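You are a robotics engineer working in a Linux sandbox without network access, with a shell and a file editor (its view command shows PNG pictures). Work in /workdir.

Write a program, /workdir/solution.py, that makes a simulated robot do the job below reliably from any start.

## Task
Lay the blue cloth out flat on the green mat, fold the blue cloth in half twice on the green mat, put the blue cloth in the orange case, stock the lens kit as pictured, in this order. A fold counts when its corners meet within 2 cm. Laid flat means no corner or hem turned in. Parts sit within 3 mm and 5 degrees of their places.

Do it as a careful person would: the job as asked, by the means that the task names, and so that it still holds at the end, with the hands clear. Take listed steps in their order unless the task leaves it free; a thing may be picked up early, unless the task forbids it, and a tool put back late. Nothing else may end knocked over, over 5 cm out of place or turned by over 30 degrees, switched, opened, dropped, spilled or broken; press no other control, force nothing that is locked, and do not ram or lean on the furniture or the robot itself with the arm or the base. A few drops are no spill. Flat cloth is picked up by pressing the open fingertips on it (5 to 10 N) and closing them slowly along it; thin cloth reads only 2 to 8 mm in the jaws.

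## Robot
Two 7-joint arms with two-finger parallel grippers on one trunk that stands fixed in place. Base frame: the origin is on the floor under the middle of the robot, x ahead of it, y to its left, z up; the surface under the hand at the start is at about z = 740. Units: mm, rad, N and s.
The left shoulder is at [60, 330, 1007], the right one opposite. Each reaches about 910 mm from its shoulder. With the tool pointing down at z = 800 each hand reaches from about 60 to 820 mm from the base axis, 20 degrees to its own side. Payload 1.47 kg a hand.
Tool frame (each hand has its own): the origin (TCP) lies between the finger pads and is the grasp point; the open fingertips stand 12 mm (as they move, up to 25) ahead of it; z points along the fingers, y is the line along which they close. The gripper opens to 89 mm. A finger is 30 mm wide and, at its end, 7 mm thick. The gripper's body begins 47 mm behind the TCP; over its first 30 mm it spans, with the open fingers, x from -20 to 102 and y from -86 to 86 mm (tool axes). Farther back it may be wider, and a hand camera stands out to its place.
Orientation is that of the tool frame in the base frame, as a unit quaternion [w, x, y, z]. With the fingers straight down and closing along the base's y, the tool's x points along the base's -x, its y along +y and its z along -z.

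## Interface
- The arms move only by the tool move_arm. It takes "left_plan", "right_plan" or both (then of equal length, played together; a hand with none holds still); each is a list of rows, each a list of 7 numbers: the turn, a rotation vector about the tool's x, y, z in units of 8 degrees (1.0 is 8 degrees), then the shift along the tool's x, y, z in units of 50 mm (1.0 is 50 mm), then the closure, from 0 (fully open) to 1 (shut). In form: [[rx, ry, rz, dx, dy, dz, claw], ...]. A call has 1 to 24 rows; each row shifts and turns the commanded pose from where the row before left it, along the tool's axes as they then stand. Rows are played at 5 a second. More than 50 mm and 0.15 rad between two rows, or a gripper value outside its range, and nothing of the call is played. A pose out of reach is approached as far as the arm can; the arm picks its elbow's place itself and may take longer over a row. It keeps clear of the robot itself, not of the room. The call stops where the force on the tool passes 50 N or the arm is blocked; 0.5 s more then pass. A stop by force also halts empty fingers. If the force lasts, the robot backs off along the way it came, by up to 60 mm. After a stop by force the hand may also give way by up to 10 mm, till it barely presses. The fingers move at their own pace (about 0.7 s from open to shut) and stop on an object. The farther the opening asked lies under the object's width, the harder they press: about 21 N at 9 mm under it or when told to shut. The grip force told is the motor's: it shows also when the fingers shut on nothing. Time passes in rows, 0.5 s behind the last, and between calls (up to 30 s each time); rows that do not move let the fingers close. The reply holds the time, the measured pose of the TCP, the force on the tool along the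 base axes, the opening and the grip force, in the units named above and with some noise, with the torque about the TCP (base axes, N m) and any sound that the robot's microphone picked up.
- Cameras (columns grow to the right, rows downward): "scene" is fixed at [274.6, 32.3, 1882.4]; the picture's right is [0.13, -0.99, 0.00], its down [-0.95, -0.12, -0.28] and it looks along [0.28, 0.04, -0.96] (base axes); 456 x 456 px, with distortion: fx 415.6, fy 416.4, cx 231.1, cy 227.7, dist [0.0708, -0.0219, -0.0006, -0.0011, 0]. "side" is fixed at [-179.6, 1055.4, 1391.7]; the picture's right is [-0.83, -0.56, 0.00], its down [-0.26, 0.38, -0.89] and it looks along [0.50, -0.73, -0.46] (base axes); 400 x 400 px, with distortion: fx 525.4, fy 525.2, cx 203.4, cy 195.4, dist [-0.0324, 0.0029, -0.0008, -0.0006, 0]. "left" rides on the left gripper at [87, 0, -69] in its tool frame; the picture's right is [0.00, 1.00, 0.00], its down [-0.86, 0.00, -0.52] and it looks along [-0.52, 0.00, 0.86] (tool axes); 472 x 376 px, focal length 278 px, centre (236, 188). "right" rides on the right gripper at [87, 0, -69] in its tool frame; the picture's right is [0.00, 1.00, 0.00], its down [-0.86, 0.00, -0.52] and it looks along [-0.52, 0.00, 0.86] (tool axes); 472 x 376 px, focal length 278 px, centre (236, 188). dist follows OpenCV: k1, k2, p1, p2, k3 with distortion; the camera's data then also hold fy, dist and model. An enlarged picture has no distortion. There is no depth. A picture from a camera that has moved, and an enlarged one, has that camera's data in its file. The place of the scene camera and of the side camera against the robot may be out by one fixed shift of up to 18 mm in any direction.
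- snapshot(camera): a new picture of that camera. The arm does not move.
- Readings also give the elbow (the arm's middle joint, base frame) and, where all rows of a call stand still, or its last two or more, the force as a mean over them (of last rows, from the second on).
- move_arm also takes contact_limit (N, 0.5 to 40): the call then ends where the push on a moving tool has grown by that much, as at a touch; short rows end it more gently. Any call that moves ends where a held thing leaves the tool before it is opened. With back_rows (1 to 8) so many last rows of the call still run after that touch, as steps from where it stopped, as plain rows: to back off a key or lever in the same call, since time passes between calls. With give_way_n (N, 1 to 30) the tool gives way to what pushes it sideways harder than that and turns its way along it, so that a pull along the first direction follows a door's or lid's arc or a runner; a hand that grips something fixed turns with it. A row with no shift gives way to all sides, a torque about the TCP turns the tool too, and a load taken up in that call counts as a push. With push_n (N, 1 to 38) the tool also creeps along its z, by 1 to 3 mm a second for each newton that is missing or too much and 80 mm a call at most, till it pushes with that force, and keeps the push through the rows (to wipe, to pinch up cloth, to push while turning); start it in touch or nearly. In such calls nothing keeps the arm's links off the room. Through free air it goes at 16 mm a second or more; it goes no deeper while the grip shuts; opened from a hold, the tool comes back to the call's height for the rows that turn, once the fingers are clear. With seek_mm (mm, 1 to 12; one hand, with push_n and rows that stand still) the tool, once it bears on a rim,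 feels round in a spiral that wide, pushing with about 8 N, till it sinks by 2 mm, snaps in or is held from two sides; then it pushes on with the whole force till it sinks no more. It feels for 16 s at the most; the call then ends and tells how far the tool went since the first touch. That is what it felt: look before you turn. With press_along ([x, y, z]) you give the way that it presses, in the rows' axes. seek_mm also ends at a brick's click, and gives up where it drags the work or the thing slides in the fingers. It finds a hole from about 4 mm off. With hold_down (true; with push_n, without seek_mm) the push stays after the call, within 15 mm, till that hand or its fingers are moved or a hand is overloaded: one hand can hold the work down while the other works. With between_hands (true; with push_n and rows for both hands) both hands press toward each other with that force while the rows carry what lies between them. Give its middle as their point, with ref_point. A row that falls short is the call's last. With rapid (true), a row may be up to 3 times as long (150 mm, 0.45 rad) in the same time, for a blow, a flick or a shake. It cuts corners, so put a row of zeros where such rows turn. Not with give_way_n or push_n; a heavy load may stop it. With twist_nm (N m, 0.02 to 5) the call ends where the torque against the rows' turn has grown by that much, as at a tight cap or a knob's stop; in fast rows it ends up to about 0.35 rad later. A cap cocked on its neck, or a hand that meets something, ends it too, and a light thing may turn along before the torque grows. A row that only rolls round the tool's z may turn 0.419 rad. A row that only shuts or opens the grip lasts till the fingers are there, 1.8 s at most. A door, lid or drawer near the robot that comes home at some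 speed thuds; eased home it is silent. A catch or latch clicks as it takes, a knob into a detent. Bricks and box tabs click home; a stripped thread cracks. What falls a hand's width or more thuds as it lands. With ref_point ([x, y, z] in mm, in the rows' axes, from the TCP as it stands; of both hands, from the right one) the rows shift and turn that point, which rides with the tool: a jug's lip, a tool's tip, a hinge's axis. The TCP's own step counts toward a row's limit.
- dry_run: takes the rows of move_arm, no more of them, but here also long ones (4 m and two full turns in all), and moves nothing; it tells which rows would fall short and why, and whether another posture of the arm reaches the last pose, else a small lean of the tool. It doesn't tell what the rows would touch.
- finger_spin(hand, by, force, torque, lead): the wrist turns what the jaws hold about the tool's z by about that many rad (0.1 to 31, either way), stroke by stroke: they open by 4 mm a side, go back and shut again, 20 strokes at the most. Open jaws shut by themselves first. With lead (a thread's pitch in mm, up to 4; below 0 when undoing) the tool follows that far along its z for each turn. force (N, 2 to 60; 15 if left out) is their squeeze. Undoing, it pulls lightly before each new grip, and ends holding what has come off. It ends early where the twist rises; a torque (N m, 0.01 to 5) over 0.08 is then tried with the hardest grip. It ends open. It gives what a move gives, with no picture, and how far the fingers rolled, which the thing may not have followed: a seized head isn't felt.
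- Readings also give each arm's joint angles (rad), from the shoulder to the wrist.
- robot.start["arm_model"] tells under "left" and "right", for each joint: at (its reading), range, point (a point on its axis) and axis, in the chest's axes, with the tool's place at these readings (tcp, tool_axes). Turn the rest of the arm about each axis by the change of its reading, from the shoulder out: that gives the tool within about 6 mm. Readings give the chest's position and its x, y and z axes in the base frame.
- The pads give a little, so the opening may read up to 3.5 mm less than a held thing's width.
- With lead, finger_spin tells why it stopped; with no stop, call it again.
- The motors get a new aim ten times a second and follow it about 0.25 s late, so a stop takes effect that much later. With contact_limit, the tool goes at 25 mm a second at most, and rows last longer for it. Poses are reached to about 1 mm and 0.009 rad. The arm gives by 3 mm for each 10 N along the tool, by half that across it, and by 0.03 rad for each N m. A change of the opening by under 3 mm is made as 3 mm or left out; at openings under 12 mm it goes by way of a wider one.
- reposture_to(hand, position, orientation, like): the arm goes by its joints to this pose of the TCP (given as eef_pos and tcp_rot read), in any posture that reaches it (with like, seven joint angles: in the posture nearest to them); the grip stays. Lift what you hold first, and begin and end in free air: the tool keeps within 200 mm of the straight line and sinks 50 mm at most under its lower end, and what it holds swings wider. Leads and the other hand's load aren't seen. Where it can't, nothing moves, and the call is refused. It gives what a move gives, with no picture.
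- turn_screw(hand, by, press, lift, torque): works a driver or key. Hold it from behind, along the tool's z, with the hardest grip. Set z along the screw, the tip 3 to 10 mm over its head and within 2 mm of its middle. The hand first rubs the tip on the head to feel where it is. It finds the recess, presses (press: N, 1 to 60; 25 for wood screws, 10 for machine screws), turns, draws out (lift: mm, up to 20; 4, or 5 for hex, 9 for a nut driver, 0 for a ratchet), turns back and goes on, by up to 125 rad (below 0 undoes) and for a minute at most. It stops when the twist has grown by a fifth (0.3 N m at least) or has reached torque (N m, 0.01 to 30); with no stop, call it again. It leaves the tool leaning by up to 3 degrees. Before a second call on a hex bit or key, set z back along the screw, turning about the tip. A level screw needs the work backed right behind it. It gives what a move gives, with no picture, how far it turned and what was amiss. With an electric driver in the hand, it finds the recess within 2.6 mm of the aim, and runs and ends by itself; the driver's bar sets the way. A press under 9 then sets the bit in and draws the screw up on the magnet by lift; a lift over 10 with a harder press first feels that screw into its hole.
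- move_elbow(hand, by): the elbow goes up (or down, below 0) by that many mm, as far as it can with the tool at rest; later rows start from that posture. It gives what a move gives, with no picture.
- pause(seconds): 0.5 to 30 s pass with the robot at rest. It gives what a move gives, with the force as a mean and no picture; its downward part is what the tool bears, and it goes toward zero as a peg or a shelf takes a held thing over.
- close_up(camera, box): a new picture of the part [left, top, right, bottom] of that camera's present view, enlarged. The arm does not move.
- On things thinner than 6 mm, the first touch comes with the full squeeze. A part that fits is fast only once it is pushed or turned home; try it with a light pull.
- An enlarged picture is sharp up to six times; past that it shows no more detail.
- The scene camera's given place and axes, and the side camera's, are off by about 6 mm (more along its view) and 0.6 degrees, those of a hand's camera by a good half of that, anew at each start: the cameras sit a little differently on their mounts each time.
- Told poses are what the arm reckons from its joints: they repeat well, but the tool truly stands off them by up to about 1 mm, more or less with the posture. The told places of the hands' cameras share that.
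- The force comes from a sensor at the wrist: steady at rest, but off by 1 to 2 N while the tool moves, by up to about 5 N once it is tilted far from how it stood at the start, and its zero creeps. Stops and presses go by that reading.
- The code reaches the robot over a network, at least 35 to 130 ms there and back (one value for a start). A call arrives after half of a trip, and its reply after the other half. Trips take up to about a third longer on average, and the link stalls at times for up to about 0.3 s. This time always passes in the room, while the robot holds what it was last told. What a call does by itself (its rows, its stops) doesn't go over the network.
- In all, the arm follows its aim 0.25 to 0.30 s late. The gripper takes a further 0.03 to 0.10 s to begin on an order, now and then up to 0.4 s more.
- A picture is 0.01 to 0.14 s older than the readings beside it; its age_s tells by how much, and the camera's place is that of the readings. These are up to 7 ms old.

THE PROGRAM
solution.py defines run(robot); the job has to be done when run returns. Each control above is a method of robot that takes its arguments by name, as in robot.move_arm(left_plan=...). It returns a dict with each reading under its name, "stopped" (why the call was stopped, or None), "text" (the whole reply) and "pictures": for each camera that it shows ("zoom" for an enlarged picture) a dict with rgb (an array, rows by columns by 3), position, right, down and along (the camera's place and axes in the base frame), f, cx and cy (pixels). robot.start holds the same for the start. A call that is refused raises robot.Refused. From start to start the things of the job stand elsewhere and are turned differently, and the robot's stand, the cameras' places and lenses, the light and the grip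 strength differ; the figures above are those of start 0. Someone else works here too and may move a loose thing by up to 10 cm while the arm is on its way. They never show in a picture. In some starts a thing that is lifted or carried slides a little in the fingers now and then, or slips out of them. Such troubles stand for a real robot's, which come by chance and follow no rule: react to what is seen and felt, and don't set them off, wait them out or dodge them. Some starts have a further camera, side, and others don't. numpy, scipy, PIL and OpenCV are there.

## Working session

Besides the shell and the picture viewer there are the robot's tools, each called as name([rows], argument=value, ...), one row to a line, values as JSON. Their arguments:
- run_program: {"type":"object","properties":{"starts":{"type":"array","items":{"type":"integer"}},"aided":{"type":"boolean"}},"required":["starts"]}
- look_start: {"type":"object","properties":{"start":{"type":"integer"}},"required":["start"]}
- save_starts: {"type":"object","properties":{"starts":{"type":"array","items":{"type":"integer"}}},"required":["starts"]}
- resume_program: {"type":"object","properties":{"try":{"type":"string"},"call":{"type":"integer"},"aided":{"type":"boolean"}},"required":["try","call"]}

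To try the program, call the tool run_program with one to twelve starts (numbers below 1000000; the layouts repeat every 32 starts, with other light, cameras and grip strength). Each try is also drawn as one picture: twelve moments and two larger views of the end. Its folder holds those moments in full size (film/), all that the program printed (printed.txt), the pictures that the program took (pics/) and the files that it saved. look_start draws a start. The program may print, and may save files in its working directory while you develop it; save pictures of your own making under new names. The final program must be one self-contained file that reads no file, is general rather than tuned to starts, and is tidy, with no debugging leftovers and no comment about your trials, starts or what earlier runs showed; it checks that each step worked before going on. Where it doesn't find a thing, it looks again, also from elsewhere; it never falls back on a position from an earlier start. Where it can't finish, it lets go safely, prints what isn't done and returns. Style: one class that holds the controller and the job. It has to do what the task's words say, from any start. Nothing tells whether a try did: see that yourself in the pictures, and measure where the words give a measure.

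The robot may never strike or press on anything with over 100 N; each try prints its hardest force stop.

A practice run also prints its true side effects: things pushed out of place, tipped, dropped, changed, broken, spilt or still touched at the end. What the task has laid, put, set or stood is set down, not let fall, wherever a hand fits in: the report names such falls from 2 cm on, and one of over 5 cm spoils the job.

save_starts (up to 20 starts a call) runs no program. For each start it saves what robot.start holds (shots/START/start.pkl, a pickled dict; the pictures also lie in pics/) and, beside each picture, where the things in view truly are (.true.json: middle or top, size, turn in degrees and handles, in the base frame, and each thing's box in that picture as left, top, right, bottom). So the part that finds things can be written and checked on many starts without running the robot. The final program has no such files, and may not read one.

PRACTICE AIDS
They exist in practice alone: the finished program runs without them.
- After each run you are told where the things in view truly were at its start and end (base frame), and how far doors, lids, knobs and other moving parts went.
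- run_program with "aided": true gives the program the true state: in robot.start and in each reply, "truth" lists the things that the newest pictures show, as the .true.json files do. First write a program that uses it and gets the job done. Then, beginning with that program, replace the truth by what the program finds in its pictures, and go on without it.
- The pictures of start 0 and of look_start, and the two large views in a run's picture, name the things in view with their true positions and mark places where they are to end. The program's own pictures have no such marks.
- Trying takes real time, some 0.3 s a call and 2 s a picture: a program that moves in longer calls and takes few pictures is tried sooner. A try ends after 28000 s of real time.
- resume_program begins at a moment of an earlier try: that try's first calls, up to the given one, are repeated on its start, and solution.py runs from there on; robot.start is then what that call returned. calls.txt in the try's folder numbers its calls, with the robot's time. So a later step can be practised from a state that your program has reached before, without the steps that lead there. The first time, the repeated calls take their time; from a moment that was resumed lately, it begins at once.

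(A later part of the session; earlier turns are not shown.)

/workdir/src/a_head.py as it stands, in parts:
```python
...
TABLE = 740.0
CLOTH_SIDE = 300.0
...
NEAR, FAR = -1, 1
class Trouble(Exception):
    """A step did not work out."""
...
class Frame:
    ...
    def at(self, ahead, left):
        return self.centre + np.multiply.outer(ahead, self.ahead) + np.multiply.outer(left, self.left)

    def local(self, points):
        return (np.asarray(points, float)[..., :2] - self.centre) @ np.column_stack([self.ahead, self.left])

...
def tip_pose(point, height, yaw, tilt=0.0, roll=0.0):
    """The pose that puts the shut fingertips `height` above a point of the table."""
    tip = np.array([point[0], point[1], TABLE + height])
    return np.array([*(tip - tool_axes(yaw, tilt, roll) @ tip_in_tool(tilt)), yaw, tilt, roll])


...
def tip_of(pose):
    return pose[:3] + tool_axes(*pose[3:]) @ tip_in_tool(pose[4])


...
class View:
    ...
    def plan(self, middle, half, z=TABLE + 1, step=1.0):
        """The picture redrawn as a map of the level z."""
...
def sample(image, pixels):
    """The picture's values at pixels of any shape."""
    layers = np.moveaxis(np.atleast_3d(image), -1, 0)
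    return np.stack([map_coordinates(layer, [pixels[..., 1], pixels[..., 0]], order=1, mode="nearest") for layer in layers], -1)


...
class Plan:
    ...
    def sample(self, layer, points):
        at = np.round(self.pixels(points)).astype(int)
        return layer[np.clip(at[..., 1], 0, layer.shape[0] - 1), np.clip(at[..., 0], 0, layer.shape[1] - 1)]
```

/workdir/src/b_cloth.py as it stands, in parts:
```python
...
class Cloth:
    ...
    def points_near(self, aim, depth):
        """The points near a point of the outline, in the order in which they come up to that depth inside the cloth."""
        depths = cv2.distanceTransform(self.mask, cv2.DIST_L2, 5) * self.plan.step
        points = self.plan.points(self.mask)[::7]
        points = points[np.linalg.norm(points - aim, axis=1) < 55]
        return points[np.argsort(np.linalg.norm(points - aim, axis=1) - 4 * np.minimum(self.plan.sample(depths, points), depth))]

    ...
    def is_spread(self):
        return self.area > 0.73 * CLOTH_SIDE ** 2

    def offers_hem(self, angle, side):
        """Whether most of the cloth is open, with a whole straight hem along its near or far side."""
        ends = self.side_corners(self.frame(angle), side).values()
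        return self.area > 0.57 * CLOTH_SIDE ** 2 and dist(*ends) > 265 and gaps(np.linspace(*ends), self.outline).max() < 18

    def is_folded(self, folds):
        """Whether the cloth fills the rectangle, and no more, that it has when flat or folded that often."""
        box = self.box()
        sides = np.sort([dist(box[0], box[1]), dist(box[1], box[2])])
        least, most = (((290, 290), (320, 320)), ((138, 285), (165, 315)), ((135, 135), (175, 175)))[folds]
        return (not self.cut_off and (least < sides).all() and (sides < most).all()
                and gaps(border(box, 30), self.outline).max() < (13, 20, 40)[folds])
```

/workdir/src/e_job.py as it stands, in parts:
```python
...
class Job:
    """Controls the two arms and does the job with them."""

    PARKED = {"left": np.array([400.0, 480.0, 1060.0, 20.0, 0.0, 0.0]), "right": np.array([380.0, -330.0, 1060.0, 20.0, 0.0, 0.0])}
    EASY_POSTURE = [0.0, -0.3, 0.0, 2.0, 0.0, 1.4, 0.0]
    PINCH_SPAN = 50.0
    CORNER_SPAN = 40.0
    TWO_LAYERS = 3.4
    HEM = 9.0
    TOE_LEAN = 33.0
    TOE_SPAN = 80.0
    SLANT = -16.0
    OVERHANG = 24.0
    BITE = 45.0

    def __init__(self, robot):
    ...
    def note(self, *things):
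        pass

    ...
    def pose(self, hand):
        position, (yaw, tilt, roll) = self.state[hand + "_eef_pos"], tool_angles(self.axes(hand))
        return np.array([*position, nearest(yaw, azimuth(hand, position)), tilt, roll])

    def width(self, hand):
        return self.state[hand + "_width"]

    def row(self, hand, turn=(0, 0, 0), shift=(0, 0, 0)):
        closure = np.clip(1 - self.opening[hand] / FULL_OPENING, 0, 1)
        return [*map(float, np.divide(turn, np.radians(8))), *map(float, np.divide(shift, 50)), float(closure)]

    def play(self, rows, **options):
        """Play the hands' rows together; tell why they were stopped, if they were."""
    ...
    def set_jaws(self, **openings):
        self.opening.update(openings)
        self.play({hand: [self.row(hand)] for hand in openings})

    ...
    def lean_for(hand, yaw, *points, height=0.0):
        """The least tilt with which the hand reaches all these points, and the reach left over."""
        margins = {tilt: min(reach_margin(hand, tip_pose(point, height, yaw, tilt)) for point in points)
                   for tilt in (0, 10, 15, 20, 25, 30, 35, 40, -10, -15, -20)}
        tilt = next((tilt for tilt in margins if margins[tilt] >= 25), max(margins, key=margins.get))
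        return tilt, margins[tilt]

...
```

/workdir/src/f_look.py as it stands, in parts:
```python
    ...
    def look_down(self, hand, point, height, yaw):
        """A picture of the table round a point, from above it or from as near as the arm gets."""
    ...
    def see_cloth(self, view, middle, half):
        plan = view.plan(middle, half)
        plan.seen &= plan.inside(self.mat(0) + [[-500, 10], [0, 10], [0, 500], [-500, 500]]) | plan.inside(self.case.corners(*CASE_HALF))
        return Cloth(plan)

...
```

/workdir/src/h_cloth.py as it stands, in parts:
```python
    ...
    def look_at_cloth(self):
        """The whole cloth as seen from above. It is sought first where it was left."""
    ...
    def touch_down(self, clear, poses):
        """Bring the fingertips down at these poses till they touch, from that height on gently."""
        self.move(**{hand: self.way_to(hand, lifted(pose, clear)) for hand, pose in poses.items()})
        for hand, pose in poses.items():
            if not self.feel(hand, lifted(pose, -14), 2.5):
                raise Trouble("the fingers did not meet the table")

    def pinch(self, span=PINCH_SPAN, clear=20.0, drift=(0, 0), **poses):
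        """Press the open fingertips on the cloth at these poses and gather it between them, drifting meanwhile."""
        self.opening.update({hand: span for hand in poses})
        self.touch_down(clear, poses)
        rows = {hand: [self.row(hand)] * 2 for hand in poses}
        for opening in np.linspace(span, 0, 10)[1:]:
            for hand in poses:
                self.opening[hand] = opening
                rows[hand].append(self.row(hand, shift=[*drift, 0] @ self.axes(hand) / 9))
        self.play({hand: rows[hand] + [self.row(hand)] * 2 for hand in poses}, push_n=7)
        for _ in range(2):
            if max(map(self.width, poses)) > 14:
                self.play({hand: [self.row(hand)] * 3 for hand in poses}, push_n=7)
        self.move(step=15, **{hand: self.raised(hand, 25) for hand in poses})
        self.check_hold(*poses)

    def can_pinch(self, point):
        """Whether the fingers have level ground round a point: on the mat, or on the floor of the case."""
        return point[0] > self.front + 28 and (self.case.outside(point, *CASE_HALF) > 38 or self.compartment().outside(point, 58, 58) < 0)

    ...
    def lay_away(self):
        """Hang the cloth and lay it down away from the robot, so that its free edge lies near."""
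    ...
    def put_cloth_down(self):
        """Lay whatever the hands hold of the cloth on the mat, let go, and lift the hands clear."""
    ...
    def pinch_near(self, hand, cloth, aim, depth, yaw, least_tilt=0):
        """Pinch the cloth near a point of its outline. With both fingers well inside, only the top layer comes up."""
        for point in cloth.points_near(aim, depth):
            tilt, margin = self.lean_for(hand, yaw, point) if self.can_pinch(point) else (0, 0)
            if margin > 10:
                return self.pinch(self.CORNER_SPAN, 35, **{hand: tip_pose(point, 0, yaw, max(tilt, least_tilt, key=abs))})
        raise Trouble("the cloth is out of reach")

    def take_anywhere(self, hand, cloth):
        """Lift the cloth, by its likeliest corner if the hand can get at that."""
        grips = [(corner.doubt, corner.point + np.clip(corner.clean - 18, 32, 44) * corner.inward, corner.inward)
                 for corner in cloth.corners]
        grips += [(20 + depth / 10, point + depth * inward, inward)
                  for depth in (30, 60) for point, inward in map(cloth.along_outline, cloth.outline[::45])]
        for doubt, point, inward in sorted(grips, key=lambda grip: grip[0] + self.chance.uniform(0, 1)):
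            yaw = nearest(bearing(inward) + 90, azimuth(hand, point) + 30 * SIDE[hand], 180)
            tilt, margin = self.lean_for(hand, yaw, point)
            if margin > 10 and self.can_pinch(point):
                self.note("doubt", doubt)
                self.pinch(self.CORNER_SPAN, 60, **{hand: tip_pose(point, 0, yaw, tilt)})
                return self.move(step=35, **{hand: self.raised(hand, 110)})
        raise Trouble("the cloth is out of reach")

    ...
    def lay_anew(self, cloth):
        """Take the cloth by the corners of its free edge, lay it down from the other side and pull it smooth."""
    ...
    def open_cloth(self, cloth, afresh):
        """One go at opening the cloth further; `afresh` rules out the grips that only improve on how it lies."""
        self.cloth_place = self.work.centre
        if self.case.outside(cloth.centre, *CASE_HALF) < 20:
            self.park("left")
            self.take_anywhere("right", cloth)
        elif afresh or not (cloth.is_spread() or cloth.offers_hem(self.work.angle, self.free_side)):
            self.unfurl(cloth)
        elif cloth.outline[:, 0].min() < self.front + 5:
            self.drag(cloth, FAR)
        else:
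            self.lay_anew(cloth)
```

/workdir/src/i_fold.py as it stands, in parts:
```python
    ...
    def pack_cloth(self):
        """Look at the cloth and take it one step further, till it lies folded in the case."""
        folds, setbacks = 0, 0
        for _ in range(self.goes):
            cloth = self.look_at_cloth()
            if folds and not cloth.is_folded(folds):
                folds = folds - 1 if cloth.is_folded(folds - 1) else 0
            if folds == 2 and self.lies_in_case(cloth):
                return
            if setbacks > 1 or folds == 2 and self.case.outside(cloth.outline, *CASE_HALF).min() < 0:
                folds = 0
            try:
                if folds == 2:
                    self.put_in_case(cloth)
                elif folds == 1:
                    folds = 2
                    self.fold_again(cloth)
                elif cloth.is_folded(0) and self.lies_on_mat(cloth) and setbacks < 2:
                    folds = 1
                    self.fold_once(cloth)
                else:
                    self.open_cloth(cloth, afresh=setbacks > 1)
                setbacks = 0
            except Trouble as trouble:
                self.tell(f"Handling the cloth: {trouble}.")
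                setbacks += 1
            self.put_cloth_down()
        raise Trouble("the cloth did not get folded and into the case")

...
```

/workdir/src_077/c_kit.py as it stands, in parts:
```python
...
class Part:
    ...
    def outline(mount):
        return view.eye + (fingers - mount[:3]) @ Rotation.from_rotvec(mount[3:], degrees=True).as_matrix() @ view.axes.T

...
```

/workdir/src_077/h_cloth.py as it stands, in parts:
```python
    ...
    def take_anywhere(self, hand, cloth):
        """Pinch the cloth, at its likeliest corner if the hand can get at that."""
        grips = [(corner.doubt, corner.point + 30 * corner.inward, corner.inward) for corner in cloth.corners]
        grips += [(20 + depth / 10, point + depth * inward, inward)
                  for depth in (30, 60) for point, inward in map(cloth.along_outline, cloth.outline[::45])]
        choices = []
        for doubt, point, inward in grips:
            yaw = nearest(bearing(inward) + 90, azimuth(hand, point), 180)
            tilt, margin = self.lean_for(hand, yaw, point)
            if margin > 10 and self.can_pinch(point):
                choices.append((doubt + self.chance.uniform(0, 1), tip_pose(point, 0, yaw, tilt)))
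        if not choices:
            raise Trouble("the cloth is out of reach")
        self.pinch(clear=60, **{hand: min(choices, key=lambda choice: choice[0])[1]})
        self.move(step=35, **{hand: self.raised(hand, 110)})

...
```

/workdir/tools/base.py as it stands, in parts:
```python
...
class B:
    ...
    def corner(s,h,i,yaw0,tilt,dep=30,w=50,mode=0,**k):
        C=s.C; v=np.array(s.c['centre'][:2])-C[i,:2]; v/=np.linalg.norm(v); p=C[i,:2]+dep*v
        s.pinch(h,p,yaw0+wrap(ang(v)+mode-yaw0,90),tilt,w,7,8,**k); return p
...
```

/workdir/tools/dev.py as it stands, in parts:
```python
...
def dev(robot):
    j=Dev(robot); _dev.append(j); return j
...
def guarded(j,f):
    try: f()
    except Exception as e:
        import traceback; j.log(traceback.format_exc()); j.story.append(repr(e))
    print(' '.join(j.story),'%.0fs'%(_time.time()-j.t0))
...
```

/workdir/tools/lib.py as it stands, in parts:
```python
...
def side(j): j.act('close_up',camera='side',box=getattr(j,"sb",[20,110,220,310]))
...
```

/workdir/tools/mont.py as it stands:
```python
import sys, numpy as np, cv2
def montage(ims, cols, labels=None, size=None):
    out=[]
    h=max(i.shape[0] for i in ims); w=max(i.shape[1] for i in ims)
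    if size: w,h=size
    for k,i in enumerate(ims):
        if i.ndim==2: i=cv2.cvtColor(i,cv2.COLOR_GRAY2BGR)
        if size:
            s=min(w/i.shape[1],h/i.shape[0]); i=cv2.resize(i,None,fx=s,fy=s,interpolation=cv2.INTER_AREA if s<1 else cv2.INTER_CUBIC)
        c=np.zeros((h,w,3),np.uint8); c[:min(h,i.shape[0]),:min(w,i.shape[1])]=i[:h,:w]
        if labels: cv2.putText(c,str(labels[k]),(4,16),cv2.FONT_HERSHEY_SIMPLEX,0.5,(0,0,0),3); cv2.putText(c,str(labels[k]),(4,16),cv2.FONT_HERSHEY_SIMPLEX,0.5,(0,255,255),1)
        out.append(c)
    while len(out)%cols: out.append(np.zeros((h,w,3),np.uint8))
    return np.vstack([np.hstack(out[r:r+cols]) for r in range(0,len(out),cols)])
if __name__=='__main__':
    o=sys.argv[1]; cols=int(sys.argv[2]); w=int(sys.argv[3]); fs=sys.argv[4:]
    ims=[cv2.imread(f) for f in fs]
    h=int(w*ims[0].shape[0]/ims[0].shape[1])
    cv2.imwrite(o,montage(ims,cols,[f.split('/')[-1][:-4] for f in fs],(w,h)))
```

View /workdir/view/a.png

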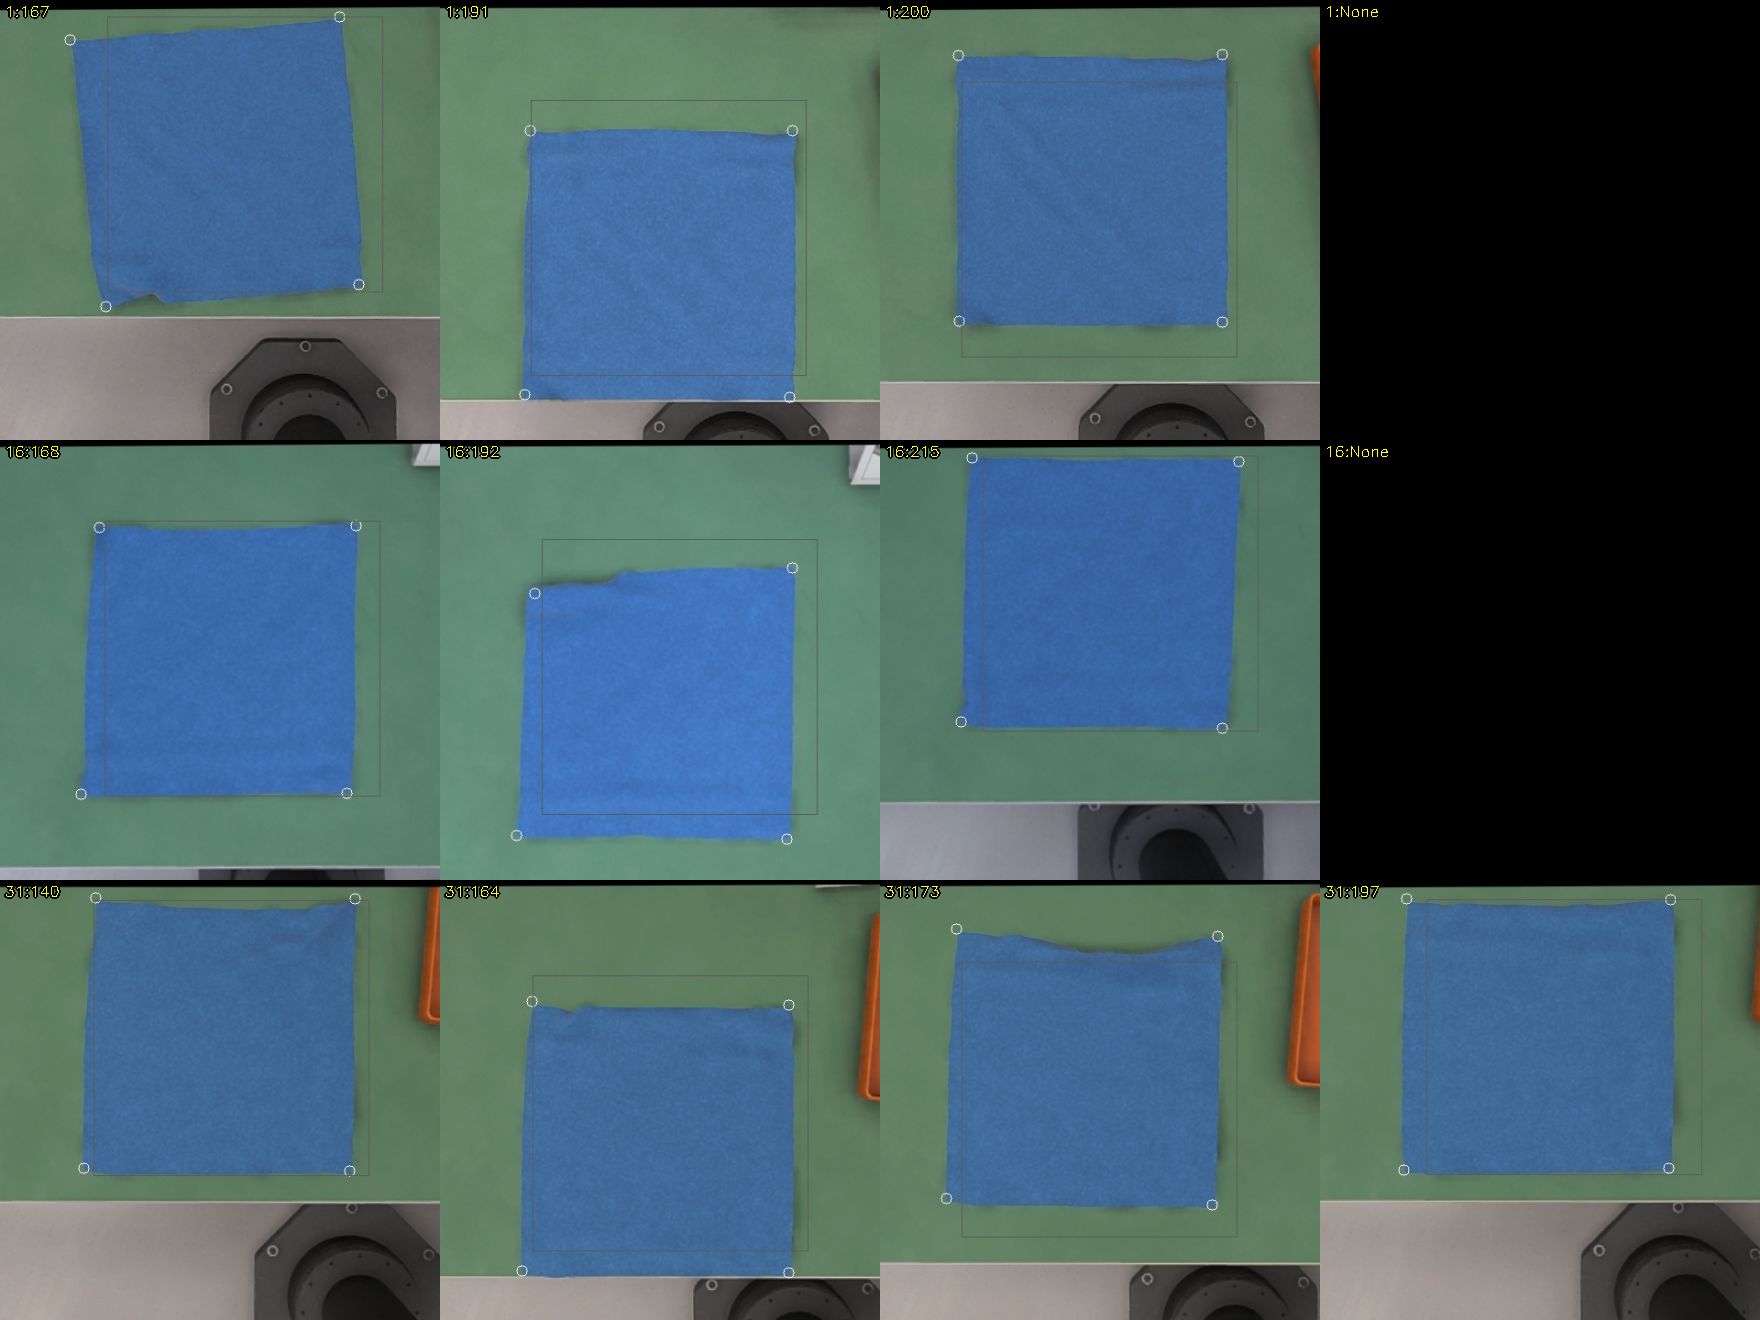

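```bash
cd /workdir && grep -A16 "## fold_again" runs/083_start31/log.txt | cut -c1-230 | tail -9; grep -h "scoop" runs/083_start{0,1}/log.txt runs/077_start{3,5,10,24,27}/log.txt | grep "move<pinch<scoop" | cut -c1-100; grep -h "## corners" runs/083_start0/log.txt | cut -c1-130
```

```text
225 t565 clamp_overhang<fold_again<pack_cloth R[362, 53, 7, -90, 0, 34] F[2, 0, 6] w2.3 q[-0.8, -0.9, 2.1, 0.8, 2.3] 
226 t568 move<touch_down<pinch L[462, 17, 25, -16, 0, 4] F[-1, 0, 0] w39.9 q[0.5, 0.4, 0.2, -0.2, 0.6] 
227 t569 feel<touch_down<pinch L[462, 17, 15, -16, 0, 4] F[-1, 0, 1] w39.9 q[0.5, 0.4, 0.2, -0.2, 0.6] stopped in row 2 (left hand): the force on the tool changed by as much as was asked; the commanded p
228 t572 pinch<scoop<fold_again L[468, 36, 1, -16, 0, 4] F[-3, -2, 7] w0.0 q[0.5, 0.4, 0.2, -0.2, 0.5] 
229 t573 move<pinch<scoop L[467, 38, 21, -16, 0, 4] F[-1, -1, 0] w0.0 q[0.5, 0.4, 0.2, -0.2, 0.5] 
## TELL Handling the cloth: the left hand does not hold the cloth.
230 t574 set_jaws<put_cloth_down<pack_cloth R[363, 53, 7, -91, 0, 34] F[0, 0, 0] w65.1 q[-0.8, -0.9, 2.1, 0.8, 2.3] 
231 t576 move<put_cloth_down<pack_cloth L[467, 38, 130, -16, 0, 4] F[-1, 0, 0] w0.0 q[0.4, 0.2, 0.2, -0.1, 0.5] R[363, 54, 129, -91, -1, 34] F[0, 0, 0] w65.1 q[-0.5, -0.8, 1.6, 0.6, 2.3] 
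Traceback (most recent call last):
112 t284 move<pinch<scoop L[468, -62, 19, -15, 0, 4] F[-3, 0, 0] w1.9 q[0.7, 0.6, 0.1, -0.2, 0.7] 
129 t323 move<pinch<scoop R[493, 84, 20, 28, 0, 4] F[0, -1, -1] w1.9 q[0.2, 0.8, 0.7, -0.5, 0.6] 
232 t602 move<pinch<scoop L[518, -33, 20, -16, 0, 4] F[-1, -1, 0] w1.6 q[0.4, 0.7, 0.3, -0.3, 0.6] 
250 t643 move<pinch<scoop R[548, 117, 21, 27, 0, 4] F[0, 0, 0] w2.9 q[0.5, 0.9, 0.3, -0.2, 0.4] 
165 t366 move<pinch<scoop L[466, -16, 20, -14, 0, 4] F[-1, -1, 0] w2.0 
182 t402 move<pinch<scoop R[490, 129, 20, 29, 0, 4] F[0, 0, 0] w2.0 
183 t434 move<pinch<scoop L[415, -55, 19, -14, 0, 4] F[-2, 0, -1] w1.6 
200 t472 move<pinch<scoop R[430, 95, 20, 26, 0, 4] F[0, 0, 0] w2.9 
209 t469 move<pinch<scoop L[465, -57, 20, -15, 0, 4] F[-2, -1, 0] w1.4 
226 t506 move<pinch<scoop R[491, 91, 21, 29, 0, 4] F[0, 0, 0] w2.5 
164 t361 move<pinch<scoop L[419, -57, 21, -14, 0, 4] F[-1, 1, 0] w1.5 
181 t398 move<pinch<scoop R[441, 90, 21, 29, 0, 4] F[0, 0, 0] w2.5 
151 t342 move<pinch<scoop L[419, -59, 20, -14, 0, 4] F[-2, 0, -1] w1.7 
168 t378 move<pinch<scoop R[438, 89, 21, 28, 0, 4] F[0, 0, 0] w2.1 
## corners [[-71, -144, 11], [-73, -143, -1], [-73, 152, 2], [-68, 144, 9]] Frame(centre=array([451.4,  60.3]), angle=-15.74790595
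## corners [[-80, 75, 1], [-77, 74, 5], [-73, 72, 1], [-69, 69, 2]] Frame(centre=array([469.9, 136. ]), angle=-17.40470465226332) 
## corners [[-64, 75, 6], [-61, 72, 10], [-79, 71, 6], [-73, 71, 8]] Frame(centre=array([ 631.6, -127. ]), angle=-9.36688158798115
```

```bash
cd /workdir && python3 - <<'P'
import re
b=open('src/b_cloth.py').read()
b=re.sub(r'    def points_near.*?(?=    def box)', '''    def inner_points(self):
        """Points all over the cloth, and how far each lies inside its outline."""
        points = self.plan.points(self.mask)[::7]
        return points, self.plan.sample(cv2.distanceTransform(self.mask, cv2.DIST_L2, 5), points) * self.plan.step

''', b, flags=re.S)
b=b.replace('self.area > 0.57 *','self.area > 0.44 *').replace('Whether most of the cloth is open, with a whole straight hem along its near or far side.','Whether the cloth lies open enough to show a whole straight hem along its near or far side.')
b=b.replace('def is_folded(self, folds):','def is_folded(self, folds, leeway=0):').replace('(13, 20, 40)[folds]','(14, 20, 40)[folds] + leeway')
open('src/b_cloth.py','w').write(b)
h=open('src/h_cloth.py').read()
h=h.replace('''        self.touch_down(clear, poses)
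        rows =''','''        self.touch_down(clear, poses)
        for _ in range(3):
            if max(tip_of(self.pose(hand))[2] for hand in poses) > TABLE + 5:
                self.play({hand: [self.row(hand)] * 3 for hand in poses}, push_n=7)
        rows =''')
h=re.sub(r'    def pinch_near.*?(?=    def take_anywhere)', '''    def pinch_best(self, hand, points, costs, yaw, least_tilt=0):
        """Pinch the cloth at the best of these points that the hand can get at."""
        for point in points[np.argsort(costs)[:200]]:
            tilt, margin = self.lean_for(hand, yaw, point) if self.can_pinch(point) else (0, 0)
            if margin > 10:
                return self.pinch(clear=35, **{hand: tip_pose(point, 0, yaw, max(tilt, least_tilt, key=abs))})
        raise Trouble("the cloth is out of reach")

''', h, flags=re.S)
h=h.replace('self.pinch(self.CORNER_SPAN, 60, **{','self.pinch(clear=60, **{').replace('np.clip(corner.clean - 18, 32, 44)','np.clip(corner.clean - 18, 34, 46)')
h=re.sub(r'        self.pinch_near\("right".*?(?=    def lay_anew)', '''        points, depths = cloth.inner_points()
        away = np.linalg.norm(points - tip, axis=1)
        self.pinch_best("right", points, away + 9 * np.maximum(away - 52, 0) - 4 * np.minimum(depths, 30), work.angle + 66, 25)
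        for _ in range(3):
            self.lay_away()
            if self.width("right") > self.TWO_LAYERS:
                return
            self.set_jaws(left=self.PINCH_SPAN + 15)
            cloth = self.see_cloth(self.look_down("left", work.at(-20, 40), 520, work.angle), work.centre, 300)
            self.note("area", cloth.area / 900)
            if cloth.is_spread() or cloth.offers_hem(work.angle, NEAR):
                self.put_cloth_down()
                return self.lay_anew(self.look_at_cloth())
            # With both fingers well inside the outline, only the top layer comes up.
            points, depths = cloth.inner_points()
            away = np.linalg.norm(points - tip_of(self.pose("right"))[:2], axis=1)
            costs = work.local(points) @ [1, 0.15] + 3 * np.maximum(215 - away, 0) - 4 * np.minimum(depths, 55)
            self.pinch_best("left", points, costs, work.angle + 120)
        self.lay_away()

''', h, flags=re.S)
h=h.replace('''        elif afresh or not (cloth.is_spread() or cloth.offers_hem(self.work.angle, self.free_side)):''','''        elif afresh or not (cloth.is_spread() or cloth.area > 0.57 * CLOTH_SIDE ** 2 and cloth.offers_hem(self.work.angle, self.free_side)):''')
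open('src/h_cloth.py','w').write(h)
e=open('src/e_job.py').read().replace("    CORNER_SPAN = 40.0\n","")
open('src/e_job.py','w').write(e)
f=open('src/i_fold.py').read()
f=f.replace("folds, setbacks = 0, 0\n","folds, setbacks, smoothings = 0, 0, 0\n").replace("elif cloth.is_folded(0) and","elif cloth.is_folded(0, min(2 * smoothings, 6)) and")
f=f.replace("""                else:
                    self.open_cloth(""","""                else:
                    smoothings += cloth.area > 0.9 * CLOTH_SIDE ** 2
                    self.open_cloth(""")
open('src/i_fold.py','w').write(f)
P
cat > exp.py <<'E'
def run(robot):
    j=dev(robot); j.goes=12; j.stock=lambda:None
    def f():
        j.run(); j.story.append('t%d'%j.state['time'])
    j.limit=520
    guarded(j,f)
E
tools/mk.sh
```

```text
(no output)
```

run_program(starts=[2,4,5,7,8,9,11,12,13], aided=true)

```text
start 2: the program ran to its end; ended at 505 s after 228 calls; force stops 0; side effects: none; picture: runs/085_start2/film.png
truly, at the start (base frame, mm): blue cloth middle [650.0, 222.0, 756.0], its own corners [[658.0, 323.0, 746.0], [609.0, 248.0, 745.0], [552.0, 143.0, 741.0], [714.0, 196.0, 741.0]], 26% lying open; green mat top [725.0, 55.0, 740.0], turned 90.0 degrees; orange case top [708.0, -130.0, 744.0], turned 85.0 degrees; lens kit case middle [705.0, -169.0, 754.0], turned -95.0 degrees; lens fluid bottle middle [546.0, -146.0, 778.0], turned -130.0 degrees; swab tube middle [529.0, -282.0, 781.0], turned -174.0 degrees; tissue pot middle [451.0, -170.0, 763.0], turned -98.0 degrees; pen torch middle [557.0, 79.0, 772.0], turned 45.0 degrees; pocket microscope middle [477.0, 42.0, 764.0], turned -80.0 degrees
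truly, at the end (base frame, mm): blue cloth middle [689.0, -139.0, 748.0], its own corners [[624.0, -72.0, 746.0], [618.0, -80.0, 745.0], [619.0, -70.0, 763.0], [617.0, -73.0, 765.0]], 26% lying open; green mat top [725.0, 55.0, 740.0], turned 90.0 degrees; orange case top [708.0, -130.0, 744.0], turned 85.0 degrees; lens kit case middle [705.0, -169.0, 754.0], turned -95.0 degrees; lens fluid bottle middle [640.0, -379.0, 778.0], turned -156.0 degrees; swab tube middle [529.0, -282.0, 781.0], turned -174.0 degrees; tissue pot middle [451.0, -170.0, 763.0], turned -98.0 degrees; pen torch middle [558.0, -369.0, 772.0], turned 2.0 degrees; pocket microscope middle [479.0, -360.0, 764.0], turned -125.0 degrees
e e m m m 26 D d1 l361/2 A s388/2/2 a42 A s261/2/2 a75 79 T 86 g 98 A s259/2/2 84 g 98 g 99 F [8] G [[18]] C [[21]] t504 970s

start 4: the program ran to its end; ended at 531 s after 221 calls; force stops 0; side effects: none; picture: runs/085_start4/film.png
truly, at the start (base frame, mm): blue cloth middle [691.0, 106.0, 760.0], its own corners [[667.0, 211.0, 745.0], [649.0, 127.0, 741.0], [657.0, 1.0, 741.0], [754.0, 132.0, 741.0]], 22% lying open; green mat top [725.0, 5.0, 740.0], turned 90.0 degrees; orange case top [677.0, -203.0, 744.0], turned 83.0 degrees; lens kit case middle [673.0, -241.0, 754.0], turned -97.0 degrees; lens fluid bottle middle [636.0, -12.0, 778.0], turned -131.0 degrees; swab tube middle [482.0, -136.0, 781.0], turned 146.0 degrees; tissue pot middle [485.0, -227.0, 763.0], turned -95.0 degrees; pen torch middle [436.0, -50.0, 772.0], turned -126.0 degrees; pocket microscope middle [591.0, -435.0, 764.0], turned -172.0 degrees
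truly, at the end (base frame, mm): blue cloth middle [613.0, 196.0, 742.0], its own corners [[709.0, 36.0, 741.0], [461.0, 64.0, 741.0], [487.0, 353.0, 748.0], [705.0, 313.0, 750.0]], 87% lying open; green mat top [725.0, 5.0, 740.0], turned 90.0 degrees; orange case top [677.0, -203.0, 744.0], turned 83.0 degrees; lens kit case middle [673.0, -241.0, 754.0], turned -97.0 degrees; lens fluid bottle middle [480.0, -410.0, 778.0], turned -170.0 degrees; swab tube middle [449.0, -161.0, 781.0], turned 145.0 degrees; tissue pot middle [485.0, -227.0, 763.0], turned -95.0 degrees; pen torch middle [469.0, -319.0, 772.0], turned -161.0 degrees; pocket microscope middle [591.0, -435.0, 764.0], turned -172.0 degrees; leaflet middle [937.0, -148.0, 873.0], turned -87.0 degrees; burnt lens middle [785.0, 640.0, 755.0], turned 90.0 degrees; lens coaster middle [785.0, 640.0, 743.0], turned -90.0 degrees
e e m m m 22 D d1 l374/2 ! 44 D d3 l353/2 A s345/2/2 a41 A s247/8/2 a70 73 T 76 g 95 A s256/2/2 85 g 98 g 98 T 79 g 80 A s282/10/2 TimeoutError() 1056s

start 5: the program ran to its end; ended at 534 s after 213 calls; force stops 0; side effects: none; picture: runs/085_start5/film.png
truly, at the start (base frame, mm): blue cloth middle [560.0, 102.0, 763.0], its own corners [[509.0, 191.0, 744.0], [515.0, 95.0, 740.0], [576.0, -18.0, 741.0], [629.0, 146.0, 740.0]], 26% lying open; green mat top [625.0, 5.0, 740.0], turned 90.0 degrees; orange case top [594.0, -306.0, 744.0], turned 81.0 degrees; lens kit case middle [588.0, -344.0, 754.0], turned -99.0 degrees; lens fluid bottle middle [379.0, -378.0, 778.0], turned -163.0 degrees; swab tube middle [401.0, -202.0, 781.0], turned -69.0 degrees; tissue pot middle [550.0, -80.0, 763.0], turned 4.0 degrees; pen torch middle [362.0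, -118.0, 772.0], turned -86.0 degrees; pocket microscope middle [414.0, -442.0, 764.0], turned 95.0 degrees
truly, at the end (base frame, mm): blue cloth middle [572.0, 172.0, 745.0], its own corners [[492.0, 356.0, 745.0], [438.0, 69.0, 751.0], [650.0, 2.0, 756.0], [565.0, 233.0, 774.0]], 64% lying open; green mat top [625.0, 5.0, 740.0], turned 90.0 degrees; orange case top [594.0, -306.0, 744.0], turned 81.0 degrees; lens kit case middle [588.0, -344.0, 754.0], turned -99.0 degrees; lens fluid bottle middle [379.0, -378.0, 778.0], turned -163.0 degrees; swab tube middle [351.0, -209.0, 781.0], turned -67.0 degrees; tissue pot middle [370.0, -288.0, 763.0], turned -16.0 degrees; pen torch middle [351.0, -438.0, 772.0], turned -142.0 degrees; pocket microscope middle [414.0, -442.0, 764.0], turned 95.0 degrees; leaflet middle [842.0, -180.0, 873.0], turned -91.0 degrees
e e m m m 26 D d1 l350/2 A s340/2/2 a41 A s239/2/2 a56 A s260/2/2 a36 A s257/2/2 54 D d1 l340/2 A s342/2/5 44 D d0 l239/2 24 D d4 l343/2 A s344/2/2 a35 A s242/8/2 a60 TimeoutError() 1408s

start 7: the program ran to its end; ended at 531 s after 224 calls; force stops 0; side effects: none; picture: runs/085_start7/film.png
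truly, at the start (base frame, mm): blue cloth middle [741.0, 313.0, 760.0], its own corners [[676.0, 399.0, 741.0], [698.0, 289.0, 741.0], [721.0, 180.0, 741.0], [765.0, 347.0, 741.0]], 24% lying open; green mat top [775.0, 105.0, 740.0], turned 90.0 degrees; orange case top [735.0, -340.0, 744.0], turned -94.0 degrees; lens kit case middle [738.0, -301.0, 754.0], turned 86.0 degrees; lens fluid bottle middle [572.0, -157.0, 778.0], turned -170.0 degrees; swab tube middle [508.0, -32.0, 781.0], turned -102.0 degrees; tissue pot middle [720.0, -107.0, 763.0], turned 33.0 degrees; pen torch middle [496.0, -235.0, 772.0], turned -123.0 degrees; pocket microscope middle [548.0, -332.0, 764.0], turned 32.0 degrees; guide frame middle [685.0, -620.0, 745.0], turned -94.0 degrees
truly, at the end (base frame, mm): blue cloth middle [656.0, 176.0, 755.0], its own corners [[664.0, 33.0, 741.0], [659.0, 75.0, 770.0], [721.0, 316.0, 749.0], [722.0, 284.0, 740.0]], 31% lying open; green mat top [775.0, 105.0, 740.0], turned 90.0 degrees; orange case top [735.0, -340.0, 744.0], turned -94.0 degrees; lens kit case middle [738.0, -301.0, 754.0], turned 86.0 degrees; lens fluid bottle middle [489.0, -189.0, 778.0], turned -120.0 degrees; swab tube middle [500.0, -300.0, 781.0], turned -131.0 degrees; tissue pot middle [490.0, -349.0, 763.0], turned 22.0 degrees; pen torch middle [496.0, -235.0, 772.0], turned -123.0 degrees; pocket microscope middle [558.0, -348.0, 764.0], turned 31.0 degrees
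e e m m m m 24 D d4 l228/2 28 D d0 l276/2 A s291/3/2 a21 A s228/5/2 a24 A s231/3/2 a33 ! 40 D d3 l262/2 32 D d3 l253/4 31 D d3 l246/4 34 D d3 l255/3 TimeoutError() 1251s

start 8: the program ran to its end; ended at 530 s after 210 calls; force stops 0; side effects: none; picture: runs/085_start8/film.png
truly, at the start (base frame, mm): blue cloth middle [614.0, 302.0, 763.0], its own corners [[580.0, 386.0, 746.0], [586.0, 288.0, 741.0], [628.0, 192.0, 741.0], [672.0, 336.0, 742.0]], 20% lying open; green mat top [675.0, 105.0, 740.0], turned 90.0 degrees; orange case top [621.0, -122.0, 744.0], turned 14.0 degrees; lens kit case middle [584.0, -131.0, 754.0], turned -166.0 degrees; lens fluid bottle middle [507.0, 131.0, 778.0], turned 107.0 degrees; swab tube middle [502.0, -338.0, 781.0], turned 110.0 degrees; tissue pot middle [665.0, 73.0, 763.0], turned 145.0 degrees; pen torch middle [391.0, -272.0, 772.0], turned 51.0 degrees; pocket microscope middle [564.0, 107.0, 764.0], turned 151.0 degrees
truly, at the end (base frame, mm): blue cloth middle [590.0, 222.0, 743.0], its own corners [[710.0, 373.0, 747.0], [462.0, 357.0, 741.0], [448.0, 72.0, 741.0], [711.0, 81.0, 741.0]], 88% lying open; green mat top [675.0, 105.0, 740.0], turned 90.0 degrees; orange case top [621.0, -122.0, 744.0], turned 14.0 degrees; lens kit case middle [584.0, -131.0, 754.0], turned -166.0 degrees; lens fluid bottle middle [600.0, -316.0, 778.0], turned 82.0 degrees; swab tube middle [502.0, -338.0, 781.0], turned 110.0 degrees; tissue pot middle [399.0, -206.0, 763.0], turned 152.0 degrees; pen torch middle [391.0, -272.0, 772.0], turned 51.0 degrees; pocket microscope middle [431.0, -327.0, 764.0], turned 111.0 degrees; leaflet middle [884.0, -92.0, 873.0], turned -89.0 degrees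; burnt lens middle [735.0, 740.0, 755.0], turned 90.0 degrees; lens coaster middle [735.0, 740.0, 743.0], turned -90.0 degrees
e e m m m 20 D d2 l249/3 30 D d2 l316/2 A s321/2/2 a43 A s236/2/2 a78 81 T 86 g 98 A s270/2/2 87 g 98 T e 83 g 98 A s268/2/2 TimeoutError() 1057s

start 9: the program ran to its end; ended at 628 s after 227 calls; force stops 0; side effects: none; picture: runs/085_start9/film.png
truly, at the start (base frame, mm): blue cloth middle [635.0, 169.0, 757.0], its own corners [[588.0, 265.0, 742.0], [580.0, 172.0, 741.0], [577.0, 62.0, 741.0], [697.0, 166.0, 740.0]], 24% lying open; green mat top [725.0, 5.0, 740.0], turned 90.0 degrees; orange case top [697.0, -146.0, 744.0], turned 96.0 degrees; lens kit case middle [701.0, -185.0, 754.0], turned -84.0 degrees; lens fluid bottle middle [544.0, -12.0, 778.0], turned 73.0 degrees; swab tube middle [525.0, -76.0, 781.0], turned 57.0 degrees; tissue pot middle [625.0, -418.0, 763.0], turned -173.0 degrees; pen torch middle [444.0, -449.0, 772.0], turned 167.0 degrees; pocket microscope middle [474.0, -143.0, 764.0], turned -146.0 degrees
truly, at the end (base frame, mm): blue cloth middle [667.0, 165.0, 745.0], its own corners [[499.0, 140.0, 754.0], [720.0, 5.0, 749.0], [606.0, 174.0, 749.0], [685.0, 355.0, 741.0]], 59% lying open; green mat top [725.0, 5.0, 740.0], turned 90.0 degrees; orange case top [697.0, -146.0, 744.0], turned 96.0 degrees; lens kit case middle [701.0, -185.0, 754.0], turned -84.0 degrees; lens fluid bottle middle [500.0, -343.0, 778.0], turned 39.0 degrees; swab tube middle [481.0, -243.0, 781.0], turned 41.0 degrees; tissue pot middle [625.0, -418.0, 763.0], turned -173.0 degrees; pen torch middle [444.0, -449.0, 772.0], turned 167.0 degrees; pocket microscope middle [474.0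, -143.0, 764.0], turned -146.0 degrees; leaflet middle [937.0, -217.0, 873.0], turned -92.0 degrees
e e m m 24 D d2 ! 28 D d2 l287/3 A s310/3/2 a40 A s234/2/2 a29 A s309/2/2 a20 A s248/2/2 25 D d3 l377/3 A s355/3/3 a36 A s241/2/3 a27 A s235/3/3 a22 A s330/2/3 35 D d0 l283/2 A s299/2/2 a39 A s239/2/2 a51 TimeoutError() 1929s

start 11: the program ran to its end; ended at 550 s after 207 calls; force stops 0; side effects: none; picture: runs/085_start11/film.png
truly, at the start (base frame, mm): blue cloth middle [685.0, 277.0, 762.0], its own corners [[654.0, 384.0, 745.0], [633.0, 294.0, 740.0], [643.0, 172.0, 741.0], [775.0, 247.0, 741.0]], 23% lying open; green mat top [725.0, 105.0, 740.0], turned 90.0 degrees; orange case top [714.0, -154.0, 744.0], turned 83.0 degrees; lens kit case middle [710.0, -193.0, 754.0], turned -97.0 degrees; lens fluid bottle middle [534.0, -318.0, 778.0], turned 31.0 degrees; swab tube middle [557.0, -11.0, 781.0], turned 142.0 degrees; tissue pot middle [480.0, 35.0, 763.0], turned 155.0 degrees; pen torch middle [458.0, -221.0, 772.0], turned 36.0 degrees; pocket microscope middle [467.0, -59.0, 764.0], turned -133.0 degrees
truly, at the end (base frame, mm): blue cloth middle [642.0, 313.0, 752.0], its own corners [[585.0, 235.0, 753.0], [542.0, 181.0, 741.0], [582.0, 318.0, 755.0], [643.0, 382.0, 755.0]], 27% lying open; green mat top [725.0, 105.0, 740.0], turned 90.0 degrees; orange case top [714.0, -154.0, 744.0], turned 83.0 degrees; lens kit case middle [710.0, -193.0, 754.0], turned -97.0 degrees; lens fluid bottle middle [534.0, -318.0, 778.0], turned 31.0 degrees; swab tube middle [532.0, -231.0, 781.0], turned 121.0 degrees; tissue pot middle [503.0, -150.0, 763.0], turned 136.0 degrees; pen torch middle [458.0, -221.0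, 772.0], turned 36.0 degrees; pocket microscope middle [463.0, -290.0, 764.0], turned -160.0 degrees; burnt lens middle [785.0, 740.0, 755.0], turned 90.0 degrees; lens coaster middle [785.0, 740.0, 743.0], turned -90.0 degrees
e e m m m 23 D d2 l297/3 A s304/3/2 a30 A s231/3/2 a33 A s239/3/3 a28 A s227/4/3 34 D d1 l291/2 A s320/2/2 a33 A s251/2/2 a33 A s302/2/2 a36 A s250/3/2 41 D d0 l248/2 TimeoutError() 1548s

start 12: the program ran to its end; ended at 525 s after 206 calls; force stops 0; side effects: none; picture: runs/085_start12/film.png
truly, at the start (base frame, mm): blue cloth middle [658.0, 107.0, 760.0], its own corners [[645.0, 207.0, 746.0], [617.0, 133.0, 741.0], [615.0, 0.0, 741.0], [745.0, 120.0, 740.0]], 24% lying open; green mat top [675.0, -45.0, 740.0], turned 90.0 degrees; orange case top [633.0, -300.0, 744.0], turned 94.0 degrees; lens kit case middle [636.0, -338.0, 754.0], turned -86.0 degrees; lens fluid bottle middle [482.0, -402.0, 778.0], turned 111.0 degrees; swab tube middle [460.0, -481.0, 781.0], turned 115.0 degrees; tissue pot middle [419.0, -396.0, 763.0], turned 99.0 degrees; pen torch middle [501.0, -93.0, 772.0], turned -63.0 degrees; pocket microscope middle [426.0, -164.0, 764.0], turned -112.0 degrees
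truly, at the end (base frame, mm): blue cloth middle [653.0, 174.0, 747.0], its own corners [[681.0, -13.0, 762.0], [518.0, 179.0, 745.0], [649.0, 338.0, 741.0], [658.0, 145.0, 741.0]], 44% lying open; green mat top [675.0, -45.0, 740.0], turned 90.0 degrees; orange case top [633.0, -300.0, 744.0], turned 94.0 degrees; lens kit case middle [636.0, -338.0, 754.0], turned -86.0 degrees; lens fluid bottle middle [482.0, -402.0, 778.0], turned 111.0 degrees; swab tube middle [460.0, -481.0, 781.0], turned 115.0 degrees; tissue pot middle [419.0, -396.0, 763.0], turned 99.0 degrees; pen torch middle [408.0, -310.0, 772.0], turned -88.0 degrees; pocket microscope middle [399.0, -461.0, 764.0], turned 153.0 degrees; burnt lens middle [735.0, 590.0, 755.0], turned 90.0 degrees; lens coaster middle [735.0, 590.0, 743.0], turned -90.0 degrees; leaflet middle [891.0, -244.0, 873.0], turned -91.0 degrees
e e m m 24 D d0 ! 26 D d2 l316/2 A s349/2/11 40 D d1 l216/2 26 D d2 l329/2 A s329/2/4 e 46 D d1 l232/2 27 D d3 l335/3 A s324/3/2 a36 A s233/2/2 a27 A s203/2/2 a58 A s276/2/2 TimeoutError() 1403s

start 13: the program ran to its end; ended at 484 s after 205 calls; force stops 0; side effects: none; picture: runs/085_start13/film.png
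truly, at the start (base frame, mm): blue cloth middle [644.0, 225.0, 760.0], its own corners [[590.0, 294.0, 743.0], [607.0, 205.0, 741.0], [652.0, 99.0, 741.0], [695.0, 235.0, 741.0]], 23% lying open; green mat top [625.0, 5.0, 740.0], turned 90.0 degrees; orange case top [574.0, -202.0, 744.0], turned 85.0 degrees; lens kit case middle [570.0, -241.0, 754.0], turned -95.0 degrees; lens fluid bottle middle [505.0, 29.0, 778.0], turned 86.0 degrees; swab tube middle [501.0, -441.0, 781.0], turned -128.0 degrees; tissue pot middle [509.0, -41.0, 763.0], turned -55.0 degrees; pen torch middle [385.0, -429.0, 772.0], turned -101.0 degrees; pocket microscope middle [388.0, -383.0, 764.0], turned 73.0 degrees; leaflet middle [825.0, -192.0, 873.0], turned -90.0 degrees
truly, at the end (base frame, mm): blue cloth middle [565.0, -199.0, 747.0], its own corners [[496.0, -124.0, 745.0], [492.0, -129.0, 745.0], [507.0, -127.0, 748.0], [527.0, -120.0, 747.0]], 26% lying open; green mat top [625.0, 5.0, 740.0], turned 90.0 degrees; orange case top [574.0, -202.0, 744.0], turned 85.0 degrees; lens kit case middle [570.0, -241.0, 754.0], turned -95.0 degrees; lens fluid bottle middle [380.0, -248.0, 778.0], turned 41.0 degrees; swab tube middle [501.0, -441.0, 781.0], turned -128.0 degrees; tissue pot middle [359.0, -179.0, 763.0], turned -61.0 degrees; pen torch middle [385.0, -429.0, 772.0], turned -101.0 degrees; pocket microscope middle [388.0, -383.0, 764.0], turned 73.0 degrees; burnt lens middle [685.0, 640.0, 755.0], turned 90.0 degrees
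e e m m 23 D d1 l360/2 A s380/2/2 a41 A s235/2/2 a71 76 T 83 g 97 A s274/2/10 86 g 98 F [13] G e [[61]] C [[36]] t484 1046s
```

```bash
cd /workdir; grep -H TELL runs/085_*/log.txt | cut -c10-140; for s in 2 4 8 13; do grep -E "LOOK open (0.9|1.0)" runs/085_start$s/log.txt | cut -c8-110| sed "s/^/$s/"; done; python3 - <<'P'
import sys,glob,re; sys.path.insert(0,'tools')
from mont import *
ims=[];L=[]
for s,a in ((5,0),(7,1),(9,0),(11,0),(12,0)):
    fs=sorted(glob.glob(f'runs/085_start{s}/v*.jpg'))
    fs=[f for f in fs if 'unfurl' in f][a:a+8]
    for f in fs+[None]*(8-len(fs)):
        ims.append(cv2.imread(f) if f else np.zeros((9,9,3),np.uint8)); L.append(f'{s}:'+f.split('/')[-1][4:7] if f else '')
cv2.imwrite('view/a.png',montage(ims,8,L,(245,245)))
P
```

```text
start12/log.txt:## TELL Handling the cloth: the left hand does not hold the cloth.
start4/log.txt:## TELL Handling the cloth: the cloth is out of reach.
start7/log.txt:## TELL Handling the cloth: the left hand does not hold the cloth.
start9/log.txt:## TELL Handling the cloth: stopped in row 13 (left hand): the held thing left the tool; the commanded pose is now t
2 open 0.98 gaps [283, 289, 294, 295, 403, 417] sides [298.0, 298.0] gap 19 area 0.94 [] top 11.0
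2 open 0.98 gaps [288, 290, 291, 299, 407, 418] sides [294.0, 300.0] gap 13 area 0.95 [0] top 8.0
2 open 0.99 gaps [290, 292, 293, 298, 410, 418] sides [296.0, 298.0] gap 9 area 0.95 [0] top 10.0
4 open 0.95 gaps [261, 261, 288, 294, 362, 415] sides [300.0, 298.0] gap 34 area 0.95 [] top 18.0
4 open 0.98 gaps [274, 282, 293, 294, 392, 415] sides [301.0, 300.0] gap 24 area 0.96 [] top 19.0
4 open 0.98 gaps [264, 276, 293, 293, 378, 416] sides [299.0, 299.0] gap 25 area 0.96 [] top 13.0
8 open 0.98 gaps [278, 284, 287, 292, 399, 407] sides [296.0, 296.0] gap 19 area 0.95 [] top 15.0
8 open 0.98 gaps [280, 286, 287, 295, 404, 408] sides [296.0, 300.0] gap 17 area 0.96 [] top 12.0
8 open 0.98 gaps [276, 279, 294, 296, 398, 410] sides [299.0, 297.0] gap 25 area 0.95 [] top 17.0
13 open 0.97 gaps [286, 289, 290, 293, 400, 419] sides [299.0, 299.0] gap 16 area 0.94 [] top 10.0
13 open 0.98 gaps [282, 290, 293, 294, 404, 415] sides [295.0, 300.0] gap 14 area 0.95 [0] top 10.0
```

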